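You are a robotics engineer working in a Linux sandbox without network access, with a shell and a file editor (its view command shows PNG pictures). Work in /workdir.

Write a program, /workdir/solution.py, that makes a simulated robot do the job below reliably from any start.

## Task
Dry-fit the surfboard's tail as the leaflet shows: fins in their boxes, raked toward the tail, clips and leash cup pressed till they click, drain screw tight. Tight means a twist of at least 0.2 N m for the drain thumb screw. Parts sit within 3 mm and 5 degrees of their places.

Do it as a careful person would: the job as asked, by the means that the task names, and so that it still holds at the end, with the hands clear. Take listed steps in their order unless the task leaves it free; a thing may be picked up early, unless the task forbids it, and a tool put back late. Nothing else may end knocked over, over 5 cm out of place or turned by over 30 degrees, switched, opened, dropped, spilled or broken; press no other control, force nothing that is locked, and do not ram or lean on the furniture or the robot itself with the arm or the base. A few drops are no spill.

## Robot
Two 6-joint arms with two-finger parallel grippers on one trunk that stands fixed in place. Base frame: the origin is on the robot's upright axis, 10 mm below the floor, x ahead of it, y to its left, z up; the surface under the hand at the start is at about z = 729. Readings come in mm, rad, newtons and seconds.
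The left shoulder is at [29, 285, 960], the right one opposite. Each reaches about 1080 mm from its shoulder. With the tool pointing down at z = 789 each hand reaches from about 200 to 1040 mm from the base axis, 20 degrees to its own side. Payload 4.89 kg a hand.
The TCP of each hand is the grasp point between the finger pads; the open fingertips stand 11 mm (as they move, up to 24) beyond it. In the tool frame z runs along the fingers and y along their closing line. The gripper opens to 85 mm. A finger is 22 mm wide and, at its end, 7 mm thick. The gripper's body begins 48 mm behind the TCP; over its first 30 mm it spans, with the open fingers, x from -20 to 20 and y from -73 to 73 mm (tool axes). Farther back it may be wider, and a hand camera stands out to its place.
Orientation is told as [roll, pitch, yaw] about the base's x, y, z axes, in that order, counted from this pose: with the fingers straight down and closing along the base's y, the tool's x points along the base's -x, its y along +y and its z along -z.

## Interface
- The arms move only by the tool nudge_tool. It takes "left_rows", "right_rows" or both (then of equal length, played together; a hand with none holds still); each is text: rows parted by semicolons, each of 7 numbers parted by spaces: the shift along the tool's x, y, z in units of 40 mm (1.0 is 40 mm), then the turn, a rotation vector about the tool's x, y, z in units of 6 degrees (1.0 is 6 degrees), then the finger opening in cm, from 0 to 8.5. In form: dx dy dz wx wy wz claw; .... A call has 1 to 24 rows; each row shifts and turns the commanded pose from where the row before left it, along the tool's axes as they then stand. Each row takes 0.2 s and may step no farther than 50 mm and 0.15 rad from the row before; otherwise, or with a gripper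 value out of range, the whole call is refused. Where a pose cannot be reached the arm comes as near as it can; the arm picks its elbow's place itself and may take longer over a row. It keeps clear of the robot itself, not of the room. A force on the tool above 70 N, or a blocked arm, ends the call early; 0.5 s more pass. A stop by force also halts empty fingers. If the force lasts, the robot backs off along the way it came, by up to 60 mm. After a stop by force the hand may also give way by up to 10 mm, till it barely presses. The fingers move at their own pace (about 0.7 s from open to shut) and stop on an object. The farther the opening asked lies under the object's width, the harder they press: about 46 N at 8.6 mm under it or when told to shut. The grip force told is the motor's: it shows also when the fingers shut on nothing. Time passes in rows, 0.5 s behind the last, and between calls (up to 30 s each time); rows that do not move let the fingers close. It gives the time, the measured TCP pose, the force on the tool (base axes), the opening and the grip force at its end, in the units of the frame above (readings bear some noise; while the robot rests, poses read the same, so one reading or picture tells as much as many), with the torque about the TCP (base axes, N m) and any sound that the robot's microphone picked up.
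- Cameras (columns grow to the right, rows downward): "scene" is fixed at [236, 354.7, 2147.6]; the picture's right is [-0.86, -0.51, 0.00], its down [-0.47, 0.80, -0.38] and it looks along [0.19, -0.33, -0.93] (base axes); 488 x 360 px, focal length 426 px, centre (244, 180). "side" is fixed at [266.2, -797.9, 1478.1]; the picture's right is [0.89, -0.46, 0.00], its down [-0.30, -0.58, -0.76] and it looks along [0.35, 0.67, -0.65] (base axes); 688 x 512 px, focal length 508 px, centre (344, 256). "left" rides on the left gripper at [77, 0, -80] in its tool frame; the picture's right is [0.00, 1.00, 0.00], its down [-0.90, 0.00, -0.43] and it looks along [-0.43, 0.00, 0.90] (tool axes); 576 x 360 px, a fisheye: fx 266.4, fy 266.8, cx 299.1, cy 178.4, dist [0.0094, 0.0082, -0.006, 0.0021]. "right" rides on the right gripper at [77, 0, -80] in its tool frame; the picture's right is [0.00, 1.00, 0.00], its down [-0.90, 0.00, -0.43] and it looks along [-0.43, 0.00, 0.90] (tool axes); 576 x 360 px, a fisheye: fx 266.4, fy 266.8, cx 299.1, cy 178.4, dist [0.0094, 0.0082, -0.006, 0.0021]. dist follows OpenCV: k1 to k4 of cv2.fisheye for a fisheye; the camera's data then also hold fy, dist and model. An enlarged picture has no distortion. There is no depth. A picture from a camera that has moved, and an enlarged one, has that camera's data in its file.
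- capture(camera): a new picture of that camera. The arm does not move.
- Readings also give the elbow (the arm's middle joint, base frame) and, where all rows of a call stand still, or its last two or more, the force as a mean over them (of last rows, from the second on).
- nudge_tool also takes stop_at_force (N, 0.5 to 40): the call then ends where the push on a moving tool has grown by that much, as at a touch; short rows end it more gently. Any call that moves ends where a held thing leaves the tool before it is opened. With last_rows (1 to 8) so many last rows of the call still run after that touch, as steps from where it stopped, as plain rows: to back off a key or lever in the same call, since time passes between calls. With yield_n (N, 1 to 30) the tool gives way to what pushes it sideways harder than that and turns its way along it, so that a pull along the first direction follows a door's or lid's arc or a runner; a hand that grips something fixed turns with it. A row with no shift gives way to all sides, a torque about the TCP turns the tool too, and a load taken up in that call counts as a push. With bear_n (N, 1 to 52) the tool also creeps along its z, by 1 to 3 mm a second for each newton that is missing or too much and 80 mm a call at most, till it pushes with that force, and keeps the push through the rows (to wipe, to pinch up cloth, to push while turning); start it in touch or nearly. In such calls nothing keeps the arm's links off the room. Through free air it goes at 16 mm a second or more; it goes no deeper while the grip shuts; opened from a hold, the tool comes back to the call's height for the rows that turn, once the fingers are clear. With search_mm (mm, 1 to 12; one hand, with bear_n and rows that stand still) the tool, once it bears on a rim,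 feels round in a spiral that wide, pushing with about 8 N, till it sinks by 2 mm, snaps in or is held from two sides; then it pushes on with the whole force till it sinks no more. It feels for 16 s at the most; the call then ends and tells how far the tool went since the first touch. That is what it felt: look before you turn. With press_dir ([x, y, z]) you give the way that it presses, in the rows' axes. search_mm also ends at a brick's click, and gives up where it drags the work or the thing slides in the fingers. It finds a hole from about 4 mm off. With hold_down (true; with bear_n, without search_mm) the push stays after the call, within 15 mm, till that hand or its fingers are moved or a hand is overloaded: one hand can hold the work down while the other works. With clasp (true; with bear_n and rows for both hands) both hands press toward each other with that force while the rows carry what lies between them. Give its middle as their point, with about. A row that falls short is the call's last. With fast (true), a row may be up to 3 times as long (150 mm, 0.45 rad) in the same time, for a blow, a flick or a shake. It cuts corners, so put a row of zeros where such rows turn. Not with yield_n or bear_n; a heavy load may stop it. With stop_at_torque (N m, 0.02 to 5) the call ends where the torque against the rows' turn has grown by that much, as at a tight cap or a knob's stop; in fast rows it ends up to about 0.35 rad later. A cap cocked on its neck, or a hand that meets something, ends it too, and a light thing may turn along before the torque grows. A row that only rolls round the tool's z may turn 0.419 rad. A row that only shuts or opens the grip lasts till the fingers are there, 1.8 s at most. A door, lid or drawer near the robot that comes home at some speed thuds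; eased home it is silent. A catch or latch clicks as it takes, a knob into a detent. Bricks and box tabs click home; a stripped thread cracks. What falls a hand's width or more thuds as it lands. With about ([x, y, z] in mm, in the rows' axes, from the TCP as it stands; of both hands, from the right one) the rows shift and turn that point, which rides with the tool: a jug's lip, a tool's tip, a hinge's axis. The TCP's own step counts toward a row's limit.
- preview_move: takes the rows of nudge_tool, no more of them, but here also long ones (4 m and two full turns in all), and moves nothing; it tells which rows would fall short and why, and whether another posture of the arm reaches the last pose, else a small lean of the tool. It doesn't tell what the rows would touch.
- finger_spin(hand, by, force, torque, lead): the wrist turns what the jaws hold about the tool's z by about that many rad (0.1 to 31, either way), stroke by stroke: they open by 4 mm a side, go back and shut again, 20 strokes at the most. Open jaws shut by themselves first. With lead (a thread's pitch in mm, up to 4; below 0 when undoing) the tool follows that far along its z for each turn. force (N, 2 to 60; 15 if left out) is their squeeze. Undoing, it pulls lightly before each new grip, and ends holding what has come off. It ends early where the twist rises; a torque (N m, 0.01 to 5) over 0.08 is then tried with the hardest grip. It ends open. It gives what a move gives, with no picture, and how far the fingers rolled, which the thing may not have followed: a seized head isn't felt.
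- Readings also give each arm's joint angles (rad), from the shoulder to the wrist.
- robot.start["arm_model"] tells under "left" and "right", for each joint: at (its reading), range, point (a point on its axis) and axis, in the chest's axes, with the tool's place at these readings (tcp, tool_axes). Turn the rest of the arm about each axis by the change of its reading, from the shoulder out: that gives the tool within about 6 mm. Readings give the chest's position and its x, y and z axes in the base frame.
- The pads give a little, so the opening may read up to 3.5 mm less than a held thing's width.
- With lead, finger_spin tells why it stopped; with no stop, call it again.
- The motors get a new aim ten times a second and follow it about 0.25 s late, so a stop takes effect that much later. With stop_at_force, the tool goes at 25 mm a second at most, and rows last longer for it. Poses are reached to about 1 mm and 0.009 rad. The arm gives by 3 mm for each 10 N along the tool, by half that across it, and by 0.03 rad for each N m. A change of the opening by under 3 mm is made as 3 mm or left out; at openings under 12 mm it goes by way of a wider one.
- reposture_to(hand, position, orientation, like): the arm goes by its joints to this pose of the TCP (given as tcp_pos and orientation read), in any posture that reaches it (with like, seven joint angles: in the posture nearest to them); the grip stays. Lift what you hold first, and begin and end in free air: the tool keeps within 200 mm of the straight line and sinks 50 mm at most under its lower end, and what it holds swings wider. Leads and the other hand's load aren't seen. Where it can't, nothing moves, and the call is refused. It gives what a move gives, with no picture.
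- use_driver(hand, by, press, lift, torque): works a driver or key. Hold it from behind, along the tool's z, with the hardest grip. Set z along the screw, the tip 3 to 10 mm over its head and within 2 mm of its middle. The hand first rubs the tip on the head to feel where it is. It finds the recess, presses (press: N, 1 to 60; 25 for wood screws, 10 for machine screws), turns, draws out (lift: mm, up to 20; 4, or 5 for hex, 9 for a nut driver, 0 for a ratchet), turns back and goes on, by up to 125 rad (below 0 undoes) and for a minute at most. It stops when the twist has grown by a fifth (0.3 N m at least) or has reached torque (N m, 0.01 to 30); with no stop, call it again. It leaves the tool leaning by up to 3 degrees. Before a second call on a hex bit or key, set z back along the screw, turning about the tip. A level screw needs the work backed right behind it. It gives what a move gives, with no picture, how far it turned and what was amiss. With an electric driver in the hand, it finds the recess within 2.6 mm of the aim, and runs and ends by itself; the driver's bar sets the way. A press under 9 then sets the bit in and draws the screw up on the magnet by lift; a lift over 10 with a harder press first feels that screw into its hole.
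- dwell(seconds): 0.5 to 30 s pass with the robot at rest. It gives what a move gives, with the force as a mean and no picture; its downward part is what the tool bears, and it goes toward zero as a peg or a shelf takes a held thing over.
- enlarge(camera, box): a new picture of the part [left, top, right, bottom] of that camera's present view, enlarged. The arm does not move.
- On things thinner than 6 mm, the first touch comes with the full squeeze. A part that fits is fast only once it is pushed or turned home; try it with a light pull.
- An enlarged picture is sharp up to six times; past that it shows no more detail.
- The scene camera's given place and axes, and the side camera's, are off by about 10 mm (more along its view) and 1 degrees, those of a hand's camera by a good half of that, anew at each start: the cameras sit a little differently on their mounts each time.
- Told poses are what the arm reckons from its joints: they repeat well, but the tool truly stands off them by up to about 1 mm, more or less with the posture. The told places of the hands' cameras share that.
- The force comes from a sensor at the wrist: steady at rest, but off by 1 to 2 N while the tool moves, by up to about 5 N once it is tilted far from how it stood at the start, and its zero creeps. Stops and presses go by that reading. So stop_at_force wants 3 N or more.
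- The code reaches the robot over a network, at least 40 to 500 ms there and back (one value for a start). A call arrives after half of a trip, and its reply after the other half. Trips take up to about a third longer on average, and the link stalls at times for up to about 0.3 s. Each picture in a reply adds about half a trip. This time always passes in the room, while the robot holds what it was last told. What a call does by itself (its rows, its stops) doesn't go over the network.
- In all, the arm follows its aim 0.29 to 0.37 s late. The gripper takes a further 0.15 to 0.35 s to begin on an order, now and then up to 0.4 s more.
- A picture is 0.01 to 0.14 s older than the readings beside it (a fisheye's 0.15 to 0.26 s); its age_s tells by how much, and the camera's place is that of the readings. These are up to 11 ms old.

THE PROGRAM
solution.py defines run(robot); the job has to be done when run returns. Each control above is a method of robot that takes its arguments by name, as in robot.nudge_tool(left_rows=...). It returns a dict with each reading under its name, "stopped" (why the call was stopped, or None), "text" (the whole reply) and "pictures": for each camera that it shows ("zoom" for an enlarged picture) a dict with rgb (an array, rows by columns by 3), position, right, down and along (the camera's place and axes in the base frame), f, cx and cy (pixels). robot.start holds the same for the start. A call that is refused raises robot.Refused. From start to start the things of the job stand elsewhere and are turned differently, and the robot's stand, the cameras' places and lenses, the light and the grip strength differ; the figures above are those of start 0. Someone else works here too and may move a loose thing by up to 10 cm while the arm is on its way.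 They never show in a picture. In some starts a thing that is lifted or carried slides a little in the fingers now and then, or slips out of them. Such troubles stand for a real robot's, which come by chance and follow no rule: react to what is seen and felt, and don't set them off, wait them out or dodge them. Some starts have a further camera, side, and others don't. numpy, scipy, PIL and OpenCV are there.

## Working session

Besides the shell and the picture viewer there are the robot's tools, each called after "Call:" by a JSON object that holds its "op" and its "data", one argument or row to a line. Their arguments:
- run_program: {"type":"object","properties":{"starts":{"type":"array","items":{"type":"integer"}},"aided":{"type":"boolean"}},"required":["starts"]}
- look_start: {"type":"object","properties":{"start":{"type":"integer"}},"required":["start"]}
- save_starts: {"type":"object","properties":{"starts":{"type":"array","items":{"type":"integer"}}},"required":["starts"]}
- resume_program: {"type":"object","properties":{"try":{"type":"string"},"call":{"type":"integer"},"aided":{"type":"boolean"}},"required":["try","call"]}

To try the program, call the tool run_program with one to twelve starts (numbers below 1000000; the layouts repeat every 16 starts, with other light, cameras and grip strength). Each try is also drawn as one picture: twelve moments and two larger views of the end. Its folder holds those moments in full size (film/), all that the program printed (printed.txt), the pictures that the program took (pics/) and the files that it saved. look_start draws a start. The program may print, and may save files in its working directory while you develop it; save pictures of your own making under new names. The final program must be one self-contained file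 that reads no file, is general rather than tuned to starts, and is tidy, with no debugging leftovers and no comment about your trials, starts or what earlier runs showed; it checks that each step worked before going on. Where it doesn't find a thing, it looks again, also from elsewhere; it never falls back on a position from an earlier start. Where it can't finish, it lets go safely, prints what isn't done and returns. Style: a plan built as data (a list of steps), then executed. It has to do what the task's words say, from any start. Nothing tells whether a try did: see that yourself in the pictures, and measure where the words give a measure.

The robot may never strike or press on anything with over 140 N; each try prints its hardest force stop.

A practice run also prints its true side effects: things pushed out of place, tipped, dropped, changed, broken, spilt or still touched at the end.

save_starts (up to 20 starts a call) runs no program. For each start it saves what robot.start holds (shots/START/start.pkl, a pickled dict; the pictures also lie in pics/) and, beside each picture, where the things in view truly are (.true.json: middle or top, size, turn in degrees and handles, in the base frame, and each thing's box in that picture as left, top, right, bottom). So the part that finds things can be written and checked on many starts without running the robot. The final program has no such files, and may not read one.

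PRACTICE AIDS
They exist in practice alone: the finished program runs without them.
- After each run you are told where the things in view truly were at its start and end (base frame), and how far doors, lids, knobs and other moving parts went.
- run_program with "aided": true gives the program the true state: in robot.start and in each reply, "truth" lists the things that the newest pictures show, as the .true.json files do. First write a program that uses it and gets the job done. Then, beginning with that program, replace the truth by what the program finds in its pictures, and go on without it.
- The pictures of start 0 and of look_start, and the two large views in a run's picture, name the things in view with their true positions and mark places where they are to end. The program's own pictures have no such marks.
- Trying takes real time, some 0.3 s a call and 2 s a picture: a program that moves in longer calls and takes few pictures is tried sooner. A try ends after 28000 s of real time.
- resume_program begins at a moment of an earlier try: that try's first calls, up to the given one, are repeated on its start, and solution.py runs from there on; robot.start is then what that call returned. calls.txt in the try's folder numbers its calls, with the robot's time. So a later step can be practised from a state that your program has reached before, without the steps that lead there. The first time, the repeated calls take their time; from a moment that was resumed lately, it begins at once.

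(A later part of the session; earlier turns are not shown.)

Call:
{"op": "run_program", "data": {
  "starts": [144,145,146,147,148,149,150,151,152,153,154,156]
}}

```text
start 144: the simulator could not run this start; take another

start 145: the program ran to its end; ended at 1468 s after 622 calls; force stops 0; side effects: none; picture: runs/063_start145/film.png
truly, at the start (base frame, mm): long fin box middle [738.0, -63.0, 722.0], turned -93.0 degrees; keel fin middle [871.0, -329.0, 804.0], turned 104.0 degrees; short fin box middle [614.0, -121.0, 722.0], turned -94.0 degrees; small side fin middle [673.0, -378.0, 776.0], turned 104.0 degrees; short fin box middle [849.0, -85.0, 722.0], turned -86.0 degrees; small side fin middle [722.0, -366.0, 776.0], turned 104.0 degrees; medium fin box middle [791.0, -50.0, 722.0], turned -91.0 degrees; large side fin middle [772.0, -355.0, 786.0], turned 104.0 degrees; medium fin box middle [681.0, -20.0, 722.0], turned -98.0 degrees; large side fin middle [821.0, -343.0, 786.0], turned 104.0 degrees; drain collar middle [599.0, 6.0, 722.0], turned -61.0 degrees; lock clip middle [487.0, -374.0, 732.0], turned -98.0 degrees; lock clip middle [493.0, -326.0, 732.0], turned -98.0 degrees; lock clip middle [499.0, -277.0, 732.0], turned -98.0 degrees; lock clip middle [506.0, -228.0, 732.0], turned -98.0 degrees; lock clip middle [512.0, -180.0, 732.0], turned -98.0 degrees
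truly, at the end (base frame, mm): long fin box middle [688.0, 233.0, 781.0], turned -91.0 degrees; keel fin middle [691.0, 206.0, 860.0], turned 89.0 degrees; short fin box middle [580.0, 221.0, 781.0], turned -91.0 degrees; small side fin middle [580.0, 192.0, 832.0], turned 89.0 degrees; short fin box middle [796.0, 217.0, 781.0], turned -91.0 degrees; small side fin middle [796.0, 190.0, 832.0], turned 89.0 degrees; medium fin box middle [853.0, 368.0, 781.0], turned -91.0 degrees; large side fin middle [528.0, 344.0, 842.0], turned 89.0 degrees; medium fin box middle [529.0, 373.0, 781.0], turned -91.0 degrees; large side fin middle [853.0, 339.0, 842.0], turned 89.0 degrees; drain collar middle [692.0, 410.0, 781.0], turned -3.0 degrees; lock clip middle [690.0, 303.0, 795.0], turned -91.0 degrees; lock clip middle [797.0, 262.0, 795.0], turned 89.0 degrees; lock clip middle [581.0, 265.0, 795.0], turned -91.0 degrees; lock clip middle [853.0, 423.0, 795.0], turned -91.0 degrees; lock clip middle [530.0, 428.0, 795.0], turned -91.0 degrees
the tail is fitted

start 146: the program ran to its end; ended at 938 s after 406 calls; force stops 0; side effects: none; picture: runs/063_start146/film.png
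truly, at the start (base frame, mm): long fin box middle [860.0, -38.0, 739.0], turned -90.0 degrees; keel fin middle [1000.0, -284.0, 820.0], turned 89.0 degrees; short fin box middle [716.0, 65.0, 739.0], turned -99.0 degrees; small side fin middle [799.0, -281.0, 792.0], turned 89.0 degrees; short fin box middle [980.0, 18.0, 739.0], turned -93.0 degrees; small side fin middle [849.0, -282.0, 792.0], turned 89.0 degrees; medium fin box middle [913.0, -15.0, 739.0], turned -88.0 degrees; large side fin middle [899.0, -284.0, 801.0], turned 89.0 degrees; medium fin box middle [804.0, -45.0, 739.0], turned -80.0 degrees; large side fin middle [949.0, -285.0, 801.0], turned 89.0 degrees; drain collar middle [592.0, 108.0, 739.0], turned -93.0 degrees; lock clip middle [639.0, -346.0, 749.0], turned -97.0 degrees; lock clip middle [645.0, -299.0, 749.0], turned -97.0 degrees; lock clip middle [651.0, -251.0, 749.0], turned -97.0 degrees; lock clip middle [658.0, -203.0, 749.0], turned -97.0 degrees; lock clip middle [664.0, -156.0, 749.0], turned -97.0 degrees
truly, at the end (base frame, mm): long fin box middle [784.0, 313.0, 797.0], turned -85.0 degrees; keel fin middle [786.0, 287.0, 874.0], turned 95.0 degrees; short fin box middle [679.0, 289.0, 797.0], turned -85.0 degrees; small side fin middle [800.0, -281.0, 792.0], turned 89.0 degrees; short fin box middle [890.0, 306.0, 797.0], turned -85.0 degrees; small side fin middle [850.0, -282.0, 792.0], turned 89.0 degrees; medium fin box middle [931.0, 460.0, 797.0], turned -85.0 degrees; large side fin middle [909.0, -284.0, 801.0], turned 89.0 degrees; medium fin box middle [615.0, 433.0, 797.0], turned -85.0 degrees; large side fin middle [959.0, -283.0, 801.0], turned 89.0 degrees; drain collar middle [770.0, 485.0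, 797.0], turned -113.0 degrees; lock clip middle [639.0, -346.0, 749.0], turned -97.0 degrees; lock clip middle [645.0, -299.0, 749.0], turned -97.0 degrees; lock clip middle [651.0, -251.0, 749.0], turned -97.0 degrees; lock clip middle [658.0, -203.0, 749.0], turned -97.0 degrees; lock clip middle [664.0, -156.0, 749.0], turned -97.0 degrees
setback: the large fin cannot be reached
setback: the large fin cannot be reached
setback: the large fin cannot be reached
setback: the large fin cannot be reached
setback: the large fin cannot be reached
setback: the large fin cannot be reached
setback: the large fin cannot be reached
setback: the large fin cannot be reached
setback: the large fin cannot be reached
setback: the large fin cannot be reached
setback: the large fin cannot be reached
setback: the large fin cannot be reached
setback: the large fin cannot be reached
setback: the large fin cannot be reached
not done: fit, large fin, front right, inspect
not done: fit, large fin, front left, inspect
not done: fit, small fin, rear right, inspect
not done: fit, small fin, rear left, inspect
not done: fit, clip, front left, click
not done: fit, clip, front right, click
not done: fit, clip, rear left, click
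not done: fit, clip, rear right, click
not done: fit, clip, middle, click

start 147: the program ran to its end; ended at 2376 s after 935 calls; force stops 0; side effects: none; picture: runs/063_start147/film.png
truly, at the start (base frame, mm): long fin box middle [724.0, 12.0, 724.0], turned -91.0 degrees; keel fin middle [852.0, -210.0, 810.0], turned 101.0 degrees; short fin box middle [563.0, 4.0, 724.0], turned -79.0 degrees; small side fin middle [641.0, -250.0, 780.0], turned 101.0 degrees; short fin box middle [837.0, 15.0, 724.0], turned -81.0 degrees; small side fin middle [694.0, -240.0, 780.0], turned 101.0 degrees; medium fin box middle [785.0, 25.0, 724.0], turned -83.0 degrees; large side fin middle [747.0, -231.0, 790.0], turned 101.0 degrees; medium fin box middle [660.0, -30.0, 724.0], turned -85.0 degrees; large side fin middle [800.0, -221.0, 790.0], turned 101.0 degrees; drain collar middle [458.0, 240.0, 724.0], turned -69.0 degrees; lock clip middle [523.0, -268.0, 734.0], turned -82.0 degrees; lock clip middle [516.0, -216.0, 734.0], turned -82.0 degrees; lock clip middle [508.0, -165.0, 734.0], turned -82.0 degrees; lock clip middle [500.0, -114.0, 734.0], turned -82.0 degrees; lock clip middle [493.0, -63.0, 734.0], turned -82.0 degrees
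truly, at the end (base frame, mm): long fin box middle [640.0, 341.0, 786.0], turned -84.0 degrees; keel fin middle [643.0, 313.0, 869.0], turned 96.0 degrees; short fin box middle [529.0, 313.0, 786.0], turned -84.0 degrees; small side fin middle [532.0, 284.0, 839.0], turned 96.0 degrees; short fin box middle [754.0, 338.0, 786.0], turned -84.0 degrees; small side fin middle [758.0, 309.0, 839.0], turned 96.0 degrees; medium fin box middle [793.0, 504.0, 786.0], turned -83.0 degrees; large side fin middle [797.0, 474.0, 849.0], turned 96.0 degrees; medium fin box middle [454.0, 466.0, 786.0], turned -84.0 degrees; large side fin middle [458.0, 436.0, 849.0], turned 96.0 degrees; drain collar middle [620.0, 525.0, 786.0], turned -124.0 degrees; lock clip middle [632.0, 414.0, 800.0], turned 97.0 degrees; lock clip middle [749.0, 385.0, 800.0], turned -84.0 degrees; lock clip middle [523.0, 360.0, 800.0], turned -84.0 degrees; lock clip middle [787.0, 561.0, 800.0], turned -84.0 degrees; lock clip middle [448.0, 523.0, 800.0], turned -84.0 degrees
setback: the left arm was held up: stopped in row 4 (left hand): the held thing left the tool; the commanded pose is now the measured one
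setback: the right arm was held up: stopped in row 4 (right hand): the held thing left the tool; the commanded pose is now the measured one
setback: the small fin has swung in the fingers
setback: the small fin has shifted in the fingers
setback: the left arm was held up: stopped in row 21 (left hand): the held thing left the tool; the commanded pose is now the measured one
setback: the left arm was held up: stopped in row 20 (left hand): the held thing left the tool; the commanded pose is now the measured one
setback: the clip has shifted in the fingers
the tail is fitted

start 148: the program ran to its end; ended at 2150 s after 714 calls; force stops 0; side effects: none; picture: runs/063_start148/film.png
truly, at the start (base frame, mm): long fin box middle [741.0, 55.0, 732.0], turned -78.0 degrees; keel fin middle [828.0, -173.0, 811.0], turned 110.0 degrees; short fin box middle [584.0, -9.0, 732.0], turned -82.0 degrees; small side fin middle [643.0, -240.0, 783.0], turned 110.0 degrees; short fin box middle [857.0, 41.0, 732.0], turned -100.0 degrees; small side fin middle [689.0, -224.0, 783.0], turned 110.0 degrees; medium fin box middle [795.0, 47.0, 732.0], turned -83.0 degrees; large side fin middle [736.0, -208.0, 793.0], turned 110.0 degrees; medium fin box middle [659.0, 66.0, 732.0], turned -74.0 degrees; large side fin middle [782.0, -191.0, 793.0], turned 110.0 degrees; drain collar middle [491.0, 236.0, 732.0], turned -56.0 degrees; lock clip middle [517.0, -217.0, 741.0], turned -91.0 degrees; lock clip middle [517.0, -169.0, 741.0], turned -91.0 degrees; lock clip middle [518.0, -122.0, 741.0], turned -91.0 degrees; lock clip middle [518.0, -75.0, 741.0], turned -91.0 degrees; lock clip middle [519.0, -27.0, 741.0], turned -91.0 degrees
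truly, at the end (base frame, mm): long fin box middle [648.0, 364.0, 789.0], turned -83.0 degrees; keel fin middle [652.0, 338.0, 865.0], turned 97.0 degrees; short fin box middle [547.0, 337.0, 789.0], turned -83.0 degrees; small side fin middle [550.0, 310.0, 837.0], turned 97.0 degrees; short fin box middle [753.0, 363.0, 789.0], turned -83.0 degrees; small side fin middle [756.0, 337.0, 837.0], turned 97.0 degrees; medium fin box middle [787.0, 515.0, 789.0], turned -83.0 degrees; large side fin middle [480.0, 448.0, 847.0], turned 97.0 degrees; medium fin box middle [476.0, 476.0, 789.0], turned -83.0 degrees; large side fin middle [790.0, 488.0, 847.0], turned 97.0 degrees; drain collar middle [627.0, 533.0, 789.0], turned -113.0 degrees; lock clip middle [640.0, 430.0, 802.0], turned 97.0 degrees; lock clip middle [748.0, 406.0, 802.0], turned -83.0 degrees; lock clip middle [541.0, 380.0, 802.0], turned -83.0 degrees; lock clip middle [780.0, 567.0, 802.0], turned -83.0 degrees; lock clip middle [470.0, 528.0, 802.0], turned -83.0 degrees
setback: the medium box is not where it was
setback: the small fin has shifted in the fingers
setback: the small fin has shifted in the fingers
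the tail is fitted

start 149: the program ran to its end; ended at 1939 s after 764 calls; force stops 0; side effects: none; picture: runs/063_start149/film.png
truly, at the start (base frame, mm): long fin box middle [740.0, 2.0, 734.0], turned -91.0 degrees; keel fin middle [803.0, -270.0, 812.0], turned 97.0 degrees; short fin box middle [559.0, -26.0, 734.0], turned -103.0 degrees; small side fin middle [609.0, -294.0, 785.0], turned 97.0 degrees; short fin box middle [844.0, -81.0, 734.0], turned -94.0 degrees; small side fin middle [657.0, -289.0, 785.0], turned 97.0 degrees; medium fin box middle [783.0, -77.0, 734.0], turned -91.0 degrees; large side fin middle [706.0, -284.0, 794.0], turned 97.0 degrees; medium fin box middle [664.0, -50.0, 734.0], turned -100.0 degrees; large side fin middle [755.0, -278.0, 794.0], turned 97.0 degrees; drain collar middle [445.0, 186.0, 734.0], turned -97.0 degrees; lock clip middle [446.0, -341.0, 743.0], turned -95.0 degrees; lock clip middle [451.0, -294.0, 743.0], turned -95.0 degrees; lock clip middle [455.0, -247.0, 743.0], turned -95.0 degrees; lock clip middle [459.0, -200.0, 743.0], turned -95.0 degrees; lock clip middle [463.0, -153.0, 743.0], turned -95.0 degrees
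truly, at the end (base frame, mm): long fin box middle [683.0, 257.0, 790.0], turned -91.0 degrees; keel fin middle [683.0, 232.0, 866.0], turned 89.0 degrees; short fin box middle [579.0, 245.0, 790.0], turned -91.0 degrees; small side fin middle [578.0, 219.0, 839.0], turned 89.0 degrees; short fin box middle [786.0, 241.0, 790.0], turned -91.0 degrees; small side fin middle [786.0, 215.0, 839.0], turned 89.0 degrees; medium fin box middle [842.0, 387.0, 790.0], turned -91.0 degrees; large side fin middle [530.0, 365.0, 848.0], turned 89.0 degrees; medium fin box middle [530.0, 392.0, 790.0], turned -91.0 degrees; large side fin middle [841.0, 359.0, 848.0], turned 89.0 degrees; drain collar middle [686.0, 427.0, 790.0], turned -125.0 degrees; lock clip middle [684.0, 324.0, 803.0], turned -91.0 degrees; lock clip middle [787.0, 284.0, 803.0], turned -92.0 degrees; lock clip middle [580.0, 288.0, 803.0], turned -91.0 degrees; lock clip middle [842.0, 439.0, 803.0], turned -91.0 degrees; lock clip middle [531.0, 445.0, 803.0], turned -91.0 degrees
setback: the left arm was held up: stopped in row 6 (left hand): the held thing left the tool; the commanded pose is now the measured one
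setback: the left arm was held up: stopped in row 13 (left hand): the held thing left the tool; the commanded pose is now the measured one
setback: the left arm was held up: stopped in row 21 (left hand): the held thing left the tool; the commanded pose is now the measured one
the tail is fitted

start 150: the program ran to its end; ended at 1909 s after 716 calls; force stops 0; side effects: none; picture: runs/063_start150/film.png
truly, at the start (base frame, mm): long fin box middle [730.0, -178.0, 732.0], turned -102.0 degrees; keel fin middle [778.0, -459.0, 814.0], turned 71.0 degrees; short fin box middle [587.0, -209.0, 732.0], turned -103.0 degrees; small side fin middle [583.0, -391.0, 785.0], turned 71.0 degrees; short fin box middle [860.0, -192.0, 732.0], turned -106.0 degrees; small side fin middle [632.0, -408.0, 785.0], turned 71.0 degrees; medium fin box middle [783.0, -157.0, 732.0], turned -103.0 degrees; large side fin middle [680.0, -427.0, 795.0], turned 71.0 degrees; medium fin box middle [684.0, -151.0, 732.0], turned -104.0 degrees; large side fin middle [729.0, -444.0, 795.0], turned 71.0 degrees; drain collar middle [528.0, 0.0, 732.0], turned -101.0 degrees; lock clip middle [469.0, -456.0, 741.0], turned -103.0 degrees; lock clip middle [481.0, -408.0, 741.0], turned -103.0 degrees; lock clip middle [492.0, -359.0, 741.0], turned -103.0 degrees; lock clip middle [504.0, -311.0, 741.0], turned -103.0 degrees; lock clip middle [515.0, -263.0, 741.0], turned -103.0 degrees
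truly, at the end (base frame, mm): long fin box middle [750.0, 123.0, 791.0], turned -102.0 degrees; keel fin middle [744.0, 96.0, 870.0], turned 78.0 degrees; short fin box middle [640.0, 130.0, 791.0], turned -102.0 degrees; small side fin middle [635.0, 103.0, 842.0], turned 78.0 degrees; short fin box middle [853.0, 86.0, 791.0], turned -102.0 degrees; small side fin middle [848.0, 59.0, 842.0], turned 78.0 degrees; medium fin box middle [937.0, 225.0, 791.0], turned -102.0 degrees; large side fin middle [612.0, 263.0, 852.0], turned 78.0 degrees; medium fin box middle [618.0, 291.0, 791.0], turned -102.0 degrees; large side fin middle [931.0, 197.0, 852.0], turned 78.0 degrees; drain collar middle [785.0, 297.0, 791.0], turned -131.0 degrees; lock clip middle [764.0, 191.0, 805.0], turned -102.0 degrees; lock clip middle [862.0, 131.0, 805.0], turned 78.0 degrees; lock clip middle [649.0, 174.0, 805.0], turned 78.0 degrees; lock clip middle [949.0, 280.0, 805.0], turned 79.0 degrees; lock clip middle [629.0, 345.0, 805.0], turned -102.0 degrees
setback: the large fin has shifted in the fingers
setback: the large fin has shifted in the fingers
setback: the left arm was held up: stopped in row 5 (left hand): the held thing left the tool; the commanded pose is now the measured one
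the tail is fitted

start 151: the program ran to its end; ended at 2081 s after 787 calls; force stops 0; side effects: none; picture: runs/063_start151/film.png
truly, at the start (base frame, mm): long fin box middle [720.0, -152.0, 729.0], turned -105.0 degrees; keel fin middle [871.0, -497.0, 818.0], turned 64.0 degrees; short fin box middle [589.0, -145.0, 729.0], turned -98.0 degrees; small side fin middle [671.0, -400.0, 787.0], turned 64.0 degrees; short fin box middle [838.0, -230.0, 729.0], turned -99.0 degrees; small side fin middle [721.0, -425.0, 787.0], turned 64.0 degrees; medium fin box middle [787.0, -189.0, 729.0], turned -97.0 degrees; large side fin middle [770.0, -450.0, 798.0], turned 64.0 degrees; medium fin box middle [654.0, -159.0, 729.0], turned -99.0 degrees; large side fin middle [820.0, -474.0, 798.0], turned 64.0 degrees; drain collar middle [540.0, 14.0, 729.0], turned -61.0 degrees; lock clip middle [446.0, -408.0, 739.0], turned -99.0 degrees; lock clip middle [454.0, -356.0, 739.0], turned -99.0 degrees; lock clip middle [462.0, -303.0, 739.0], turned -99.0 degrees; lock clip middle [471.0, -250.0, 739.0], turned -99.0 degrees; lock clip middle [479.0, -197.0, 739.0], turned -99.0 degrees
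truly, at the end (base frame, mm): long fin box middle [724.0, 165.0, 793.0], turned -99.0 degrees; keel fin middle [720.0, 136.0, 879.0], turned 81.0 degrees; short fin box middle [606.0, 166.0, 793.0], turned -98.0 degrees; small side fin middle [602.0, 137.0, 848.0], turned 82.0 degrees; short fin box middle [838.0, 131.0, 793.0], turned -99.0 degrees; small side fin middle [834.0, 102.0, 848.0], turned 81.0 degrees; medium fin box middle [921.0, 286.0, 793.0], turned 81.0 degrees; large side fin middle [568.0, 308.0, 859.0], turned 82.0 degrees; medium fin box middle [573.0, 339.0, 793.0], turned -98.0 degrees; large side fin middle [917.0, 256.0, 859.0], turned 81.0 degrees; drain collar middle [753.0, 355.0, 793.0], turned -145.0 degrees; lock clip middle [736.0, 240.0, 808.0], turned -98.0 degrees; lock clip middle [845.0, 180.0, 808.0], turned 81.0 degrees; lock clip middle [613.0, 215.0, 808.0], turned -99.0 degrees; lock clip middle [930.0, 345.0, 808.0], turned -98.0 degrees; lock clip middle [581.0, 398.0, 808.0], turned -99.0 degrees
setback: the left arm was held up: stopped in row 17 (left hand): the held thing left the tool; the commanded pose is now the measured one
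setback: the left arm was held up: stopped in row 11 (left hand): the held thing left the tool; the commanded pose is now the measured one
the tail is fitted

start 152: the program ran to its end; ended at 517 s after 194 calls; force stops 0; side effects: none; picture: runs/063_start152/film.png
truly, at the start (base frame, mm): long fin box middle [723.0, -65.0, 722.0], turned -87.0 degrees; keel fin middle [783.0, -405.0, 803.0], turned 66.0 degrees; short fin box middle [543.0, -21.0, 722.0], turned -98.0 degrees; small side fin middle [599.0, -324.0, 775.0], turned 66.0 degrees; short fin box middle [857.0, -93.0, 722.0], turned -88.0 degrees; small side fin middle [645.0, -345.0, 775.0], turned 66.0 degrees; medium fin box middle [793.0, -111.0, 722.0], turned -84.0 degrees; large side fin middle [690.0, -366.0, 784.0], turned 66.0 degrees; medium fin box middle [661.0, -56.0, 722.0], turned -84.0 degrees; large side fin middle [736.0, -386.0, 784.0], turned 66.0 degrees; drain collar middle [446.0, 141.0, 722.0], turned -82.0 degrees; lock clip middle [501.0, -372.0, 731.0], turned -90.0 degrees; lock clip middle [501.0, -324.0, 731.0], turned -90.0 degrees; lock clip middle [501.0, -276.0, 731.0], turned -90.0 degrees; lock clip middle [501.0, -227.0, 731.0], turned -90.0 degrees; lock clip middle [500.0, -179.0, 731.0], turned -90.0 degrees
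truly, at the end (base frame, mm): long fin box middle [687.0, 226.0, 780.0], turned -92.0 degrees; keel fin middle [783.0, -405.0, 803.0], turned 66.0 degrees; short fin box middle [581.0, 215.0, 780.0], turned -92.0 degrees; small side fin middle [599.0, -324.0, 775.0], turned 66.0 degrees; short fin box middle [857.0, -93.0, 722.0], turned -88.0 degrees; small side fin middle [645.0, -345.0, 775.0], turned 66.0 degrees; medium fin box middle [733.0, 30.0, 722.0], turned 4.0 degrees; large side fin middle [690.0, -366.0, 784.0], turned 66.0 degrees; medium fin box middle [532.0, 367.0, 780.0], turned -92.0 degrees; large side fin middle [736.0, -386.0, 784.0], turned 66.0 degrees; drain collar middle [446.0, 141.0, 722.0], turned -82.0 degrees; lock clip middle [501.0, -372.0, 731.0], turned -90.0 degrees; lock clip middle [501.0, -324.0, 731.0], turned -90.0 degrees; lock clip middle [501.0, -276.0, 731.0], turned -90.0 degrees; lock clip middle [501.0, -227.0, 731.0], turned -90.0 degrees; lock clip middle [500.0, -179.0, 731.0], turned -90.0 degrees
setback: the left arm was held up: stopped in row 19 (left hand): the held thing left the tool; the commanded pose is now the measured one
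setback: the medium box cannot be taken where it lies
setback: the medium box cannot be taken where it lies
setback: the medium box cannot be taken where it lies
setback: the medium box cannot be taken where it lies
setback: the medium box cannot be taken where it lies
setback: the medium box cannot be taken where it lies
setback: the medium box cannot be taken where it lies
setback: the medium box cannot be taken where it lies
setback: the medium box cannot be taken where it lies
setback: the medium box cannot be taken where it lies
setback: the medium box cannot be taken where it lies
setback: the medium box cannot be taken where it lies
setback: the medium box cannot be taken where it lies
not done: fit, medium box, front right, press
not done: fit, short box, rear right, press
not done: fit, collar, drain, press
not done: fit, cup, leash, click
not done: fit, screw, drain, tighten
not done: fit, keel, middle, inspect
not done: fit, large fin, front right, inspect
not done: fit, large fin, front left, inspect
not done: fit, small fin, rear right, inspect
not done: fit, small fin, rear left, inspect
not done: fit, clip, front left, click
not done: fit, clip, front right, click
not done: fit, clip, rear left, click
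not done: fit, clip, rear right, click
not done: fit, clip, middle, click

start 153: the program ran to its end; ended at 1786 s after 632 calls; force stops 0; side effects: none; picture: runs/063_start153/film.png
truly, at the start (base frame, mm): long fin box middle [723.0, -133.0, 725.0], turned -87.0 degrees; keel fin middle [834.0, -375.0, 811.0], turned 83.0 degrees; short fin box middle [600.0, -156.0, 725.0], turned -94.0 degrees; small side fin middle [620.0, -348.0, 781.0], turned 83.0 degrees; short fin box middle [851.0, -106.0, 725.0], turned -104.0 degrees; small side fin middle [673.0, -355.0, 781.0], turned 83.0 degrees; medium fin box middle [784.0, -108.0, 725.0], turned -90.0 degrees; large side fin middle [727.0, -363.0, 791.0], turned 83.0 degrees; medium fin box middle [658.0, -88.0, 725.0], turned -98.0 degrees; large side fin middle [780.0, -370.0, 791.0], turned 83.0 degrees; drain collar middle [531.0, 16.0, 725.0], turned -125.0 degrees; lock clip middle [495.0, -418.0, 735.0], turned -96.0 degrees; lock clip middle [501.0, -367.0, 735.0], turned -96.0 degrees; lock clip middle [507.0, -316.0, 735.0], turned -96.0 degrees; lock clip middle [512.0, -264.0, 735.0], turned -96.0 degrees; lock clip middle [518.0, -213.0, 735.0], turned -96.0 degrees
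truly, at the end (base frame, mm): long fin box middle [695.0, 216.0, 787.0], turned -93.0 degrees; keel fin middle [694.0, 188.0, 870.0], turned 87.0 degrees; short fin box middle [581.0, 205.0, 787.0], turned -93.0 degrees; small side fin middle [580.0, 177.0, 840.0], turned 87.0 degrees; short fin box middle [808.0, 195.0, 787.0], turned 87.0 degrees; small side fin middle [807.0, 166.0, 840.0], turned 87.0 degrees; medium fin box middle [872.0, 352.0, 787.0], turned -93.0 degrees; large side fin middle [530.0, 338.0, 850.0], turned 87.0 degrees; medium fin box middle [531.0, 369.0, 787.0], turned -93.0 degrees; large side fin middle [871.0, 322.0, 850.0], turned 87.0 degrees; drain collar middle [704.0, 402.0, 787.0], turned 145.0 degrees; lock clip middle [698.0, 289.0, 801.0], turned -92.0 degrees; lock clip middle [810.0, 242.0, 801.0], turned 87.0 degrees; lock clip middle [583.0, 253.0, 801.0], turned 87.0 degrees; lock clip middle [875.0, 410.0, 801.0], turned -93.0 degrees; lock clip middle [534.0, 426.0, 801.0], turned -93.0 degrees
the tail is fitted

start 154: the program ran to its end; ended at 1874 s after 710 calls; force stops 0; side effects: none; picture: runs/063_start154/film.png
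truly, at the start (base frame, mm): long fin box middle [721.0, -88.0, 727.0], turned -95.0 degrees; keel fin middle [756.0, -442.0, 814.0], turned 68.0 degrees; short fin box middle [583.0, -153.0, 727.0], turned -100.0 degrees; small side fin middle [554.0, -363.0, 784.0], turned 68.0 degrees; short fin box middle [826.0, -186.0, 727.0], turned -96.0 degrees; small side fin middle [605.0, -383.0, 784.0], turned 68.0 degrees; medium fin box middle [770.0, -163.0, 727.0], turned -95.0 degrees; large side fin middle [655.0, -404.0, 794.0], turned 68.0 degrees; medium fin box middle [647.0, -160.0, 727.0], turned -106.0 degrees; large side fin middle [705.0, -424.0, 794.0], turned 68.0 degrees; drain collar middle [483.0, -5.0, 727.0], turned -93.0 degrees; lock clip middle [456.0, -384.0, 737.0], turned -103.0 degrees; lock clip middle [467.0, -333.0, 737.0], turned -103.0 degrees; lock clip middle [479.0, -282.0, 737.0], turned -103.0 degrees; lock clip middle [490.0, -231.0, 737.0], turned -103.0 degrees; lock clip middle [502.0, -180.0, 737.0], turned -103.0 degrees
truly, at the end (base frame, mm): long fin box middle [713.0, 169.0, 790.0], turned -99.0 degrees; keel fin middle [708.0, 140.0, 874.0], turned 81.0 degrees; short fin box middle [597.0, 171.0, 790.0], turned -99.0 degrees; small side fin middle [593.0, 142.0, 843.0], turned 81.0 degrees; short fin box middle [823.0, 135.0, 790.0], turned 81.0 degrees; small side fin middle [819.0, 106.0, 843.0], turned 81.0 degrees; medium fin box middle [905.0, 286.0, 790.0], turned -99.0 degrees; large side fin middle [561.0, 309.0, 854.0], turned 81.0 degrees; medium fin box middle [565.0, 339.0, 790.0], turned -99.0 degrees; large side fin middle [901.0, 256.0, 854.0], turned 81.0 degrees; drain collar middle [741.0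, 354.0, 790.0], turned -113.0 degrees; lock clip middle [724.0, 241.0, 804.0], turned -99.0 degrees; lock clip middle [831.0, 183.0, 804.0], turned 81.0 degrees; lock clip middle [604.0, 218.0, 804.0], turned -99.0 degrees; lock clip middle [914.0, 344.0, 804.0], turned -99.0 degrees; lock clip middle [574.0, 397.0, 804.0], turned -99.0 degrees
setback: the fingers met something on their way to the short box
the tail is fitted

start 156: the program ran to its end; ended at 1514 s after 635 calls; force stops 0; side effects: none; picture: runs/063_start156/film.png
truly, at the start (base frame, mm): long fin box middle [743.0, 114.0, 722.0], turned -82.0 degrees; keel fin middle [926.0, -148.0, 805.0], turned 93.0 degrees; short fin box middle [594.0, 131.0, 722.0], turned -70.0 degrees; small side fin middle [720.0, -160.0, 776.0], turned 93.0 degrees; short fin box middle [874.0, 117.0, 722.0], turned -78.0 degrees; small side fin middle [772.0, -158.0, 776.0], turned 93.0 degrees; medium fin box middle [796.0, 167.0, 722.0], turned -68.0 degrees; large side fin middle [823.0, -156.0, 786.0], turned 93.0 degrees; medium fin box middle [680.0, 84.0, 722.0], turned -82.0 degrees; large side fin middle [875.0, -153.0, 786.0], turned 93.0 degrees; drain collar middle [424.0, 284.0, 722.0], turned -62.0 degrees; lock clip middle [551.0, -207.0, 732.0], turned -86.0 degrees; lock clip middle [547.0, -158.0, 732.0], turned -86.0 degrees; lock clip middle [544.0, -108.0, 732.0], turned -86.0 degrees; lock clip middle [541.0, -58.0, 732.0], turned -86.0 degrees; lock clip middle [537.0, -9.0, 732.0], turned -86.0 degrees
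truly, at the end (base frame, mm): long fin box middle [632.0, 422.0, 782.0], turned -77.0 degrees; keel fin middle [638.0, 395.0, 862.0], turned 103.0 degrees; short fin box middle [529.0, 383.0, 782.0], turned -77.0 degrees; small side fin middle [535.0, 355.0, 833.0], turned 103.0 degrees; short fin box middle [742.0, 431.0, 782.0], turned -77.0 degrees; small side fin middle [748.0, 404.0, 833.0], turned 103.0 degrees; medium fin box middle [761.0, 594.0, 782.0], turned -77.0 degrees; large side fin middle [448.0, 493.0, 843.0], turned 103.0 degrees; medium fin box middle [441.0, 521.0, 782.0], turned -77.0 degrees; large side fin middle [768.0, 566.0, 843.0], turned 103.0 degrees; drain collar middle [592.0, 596.0, 782.0], turned -47.0 degrees; lock clip middle [616.0, 490.0, 796.0], turned 103.0 degrees; lock clip middle [732.0, 476.0, 796.0], turned -78.0 degrees; lock clip middle [519.0, 427.0, 796.0], turned -78.0 degrees; lock clip middle [749.0, 648.0, 796.0], turned -78.0 degrees; lock clip middle [429.0, 575.0, 796.0], turned -78.0 degrees
the tail is fitted
```

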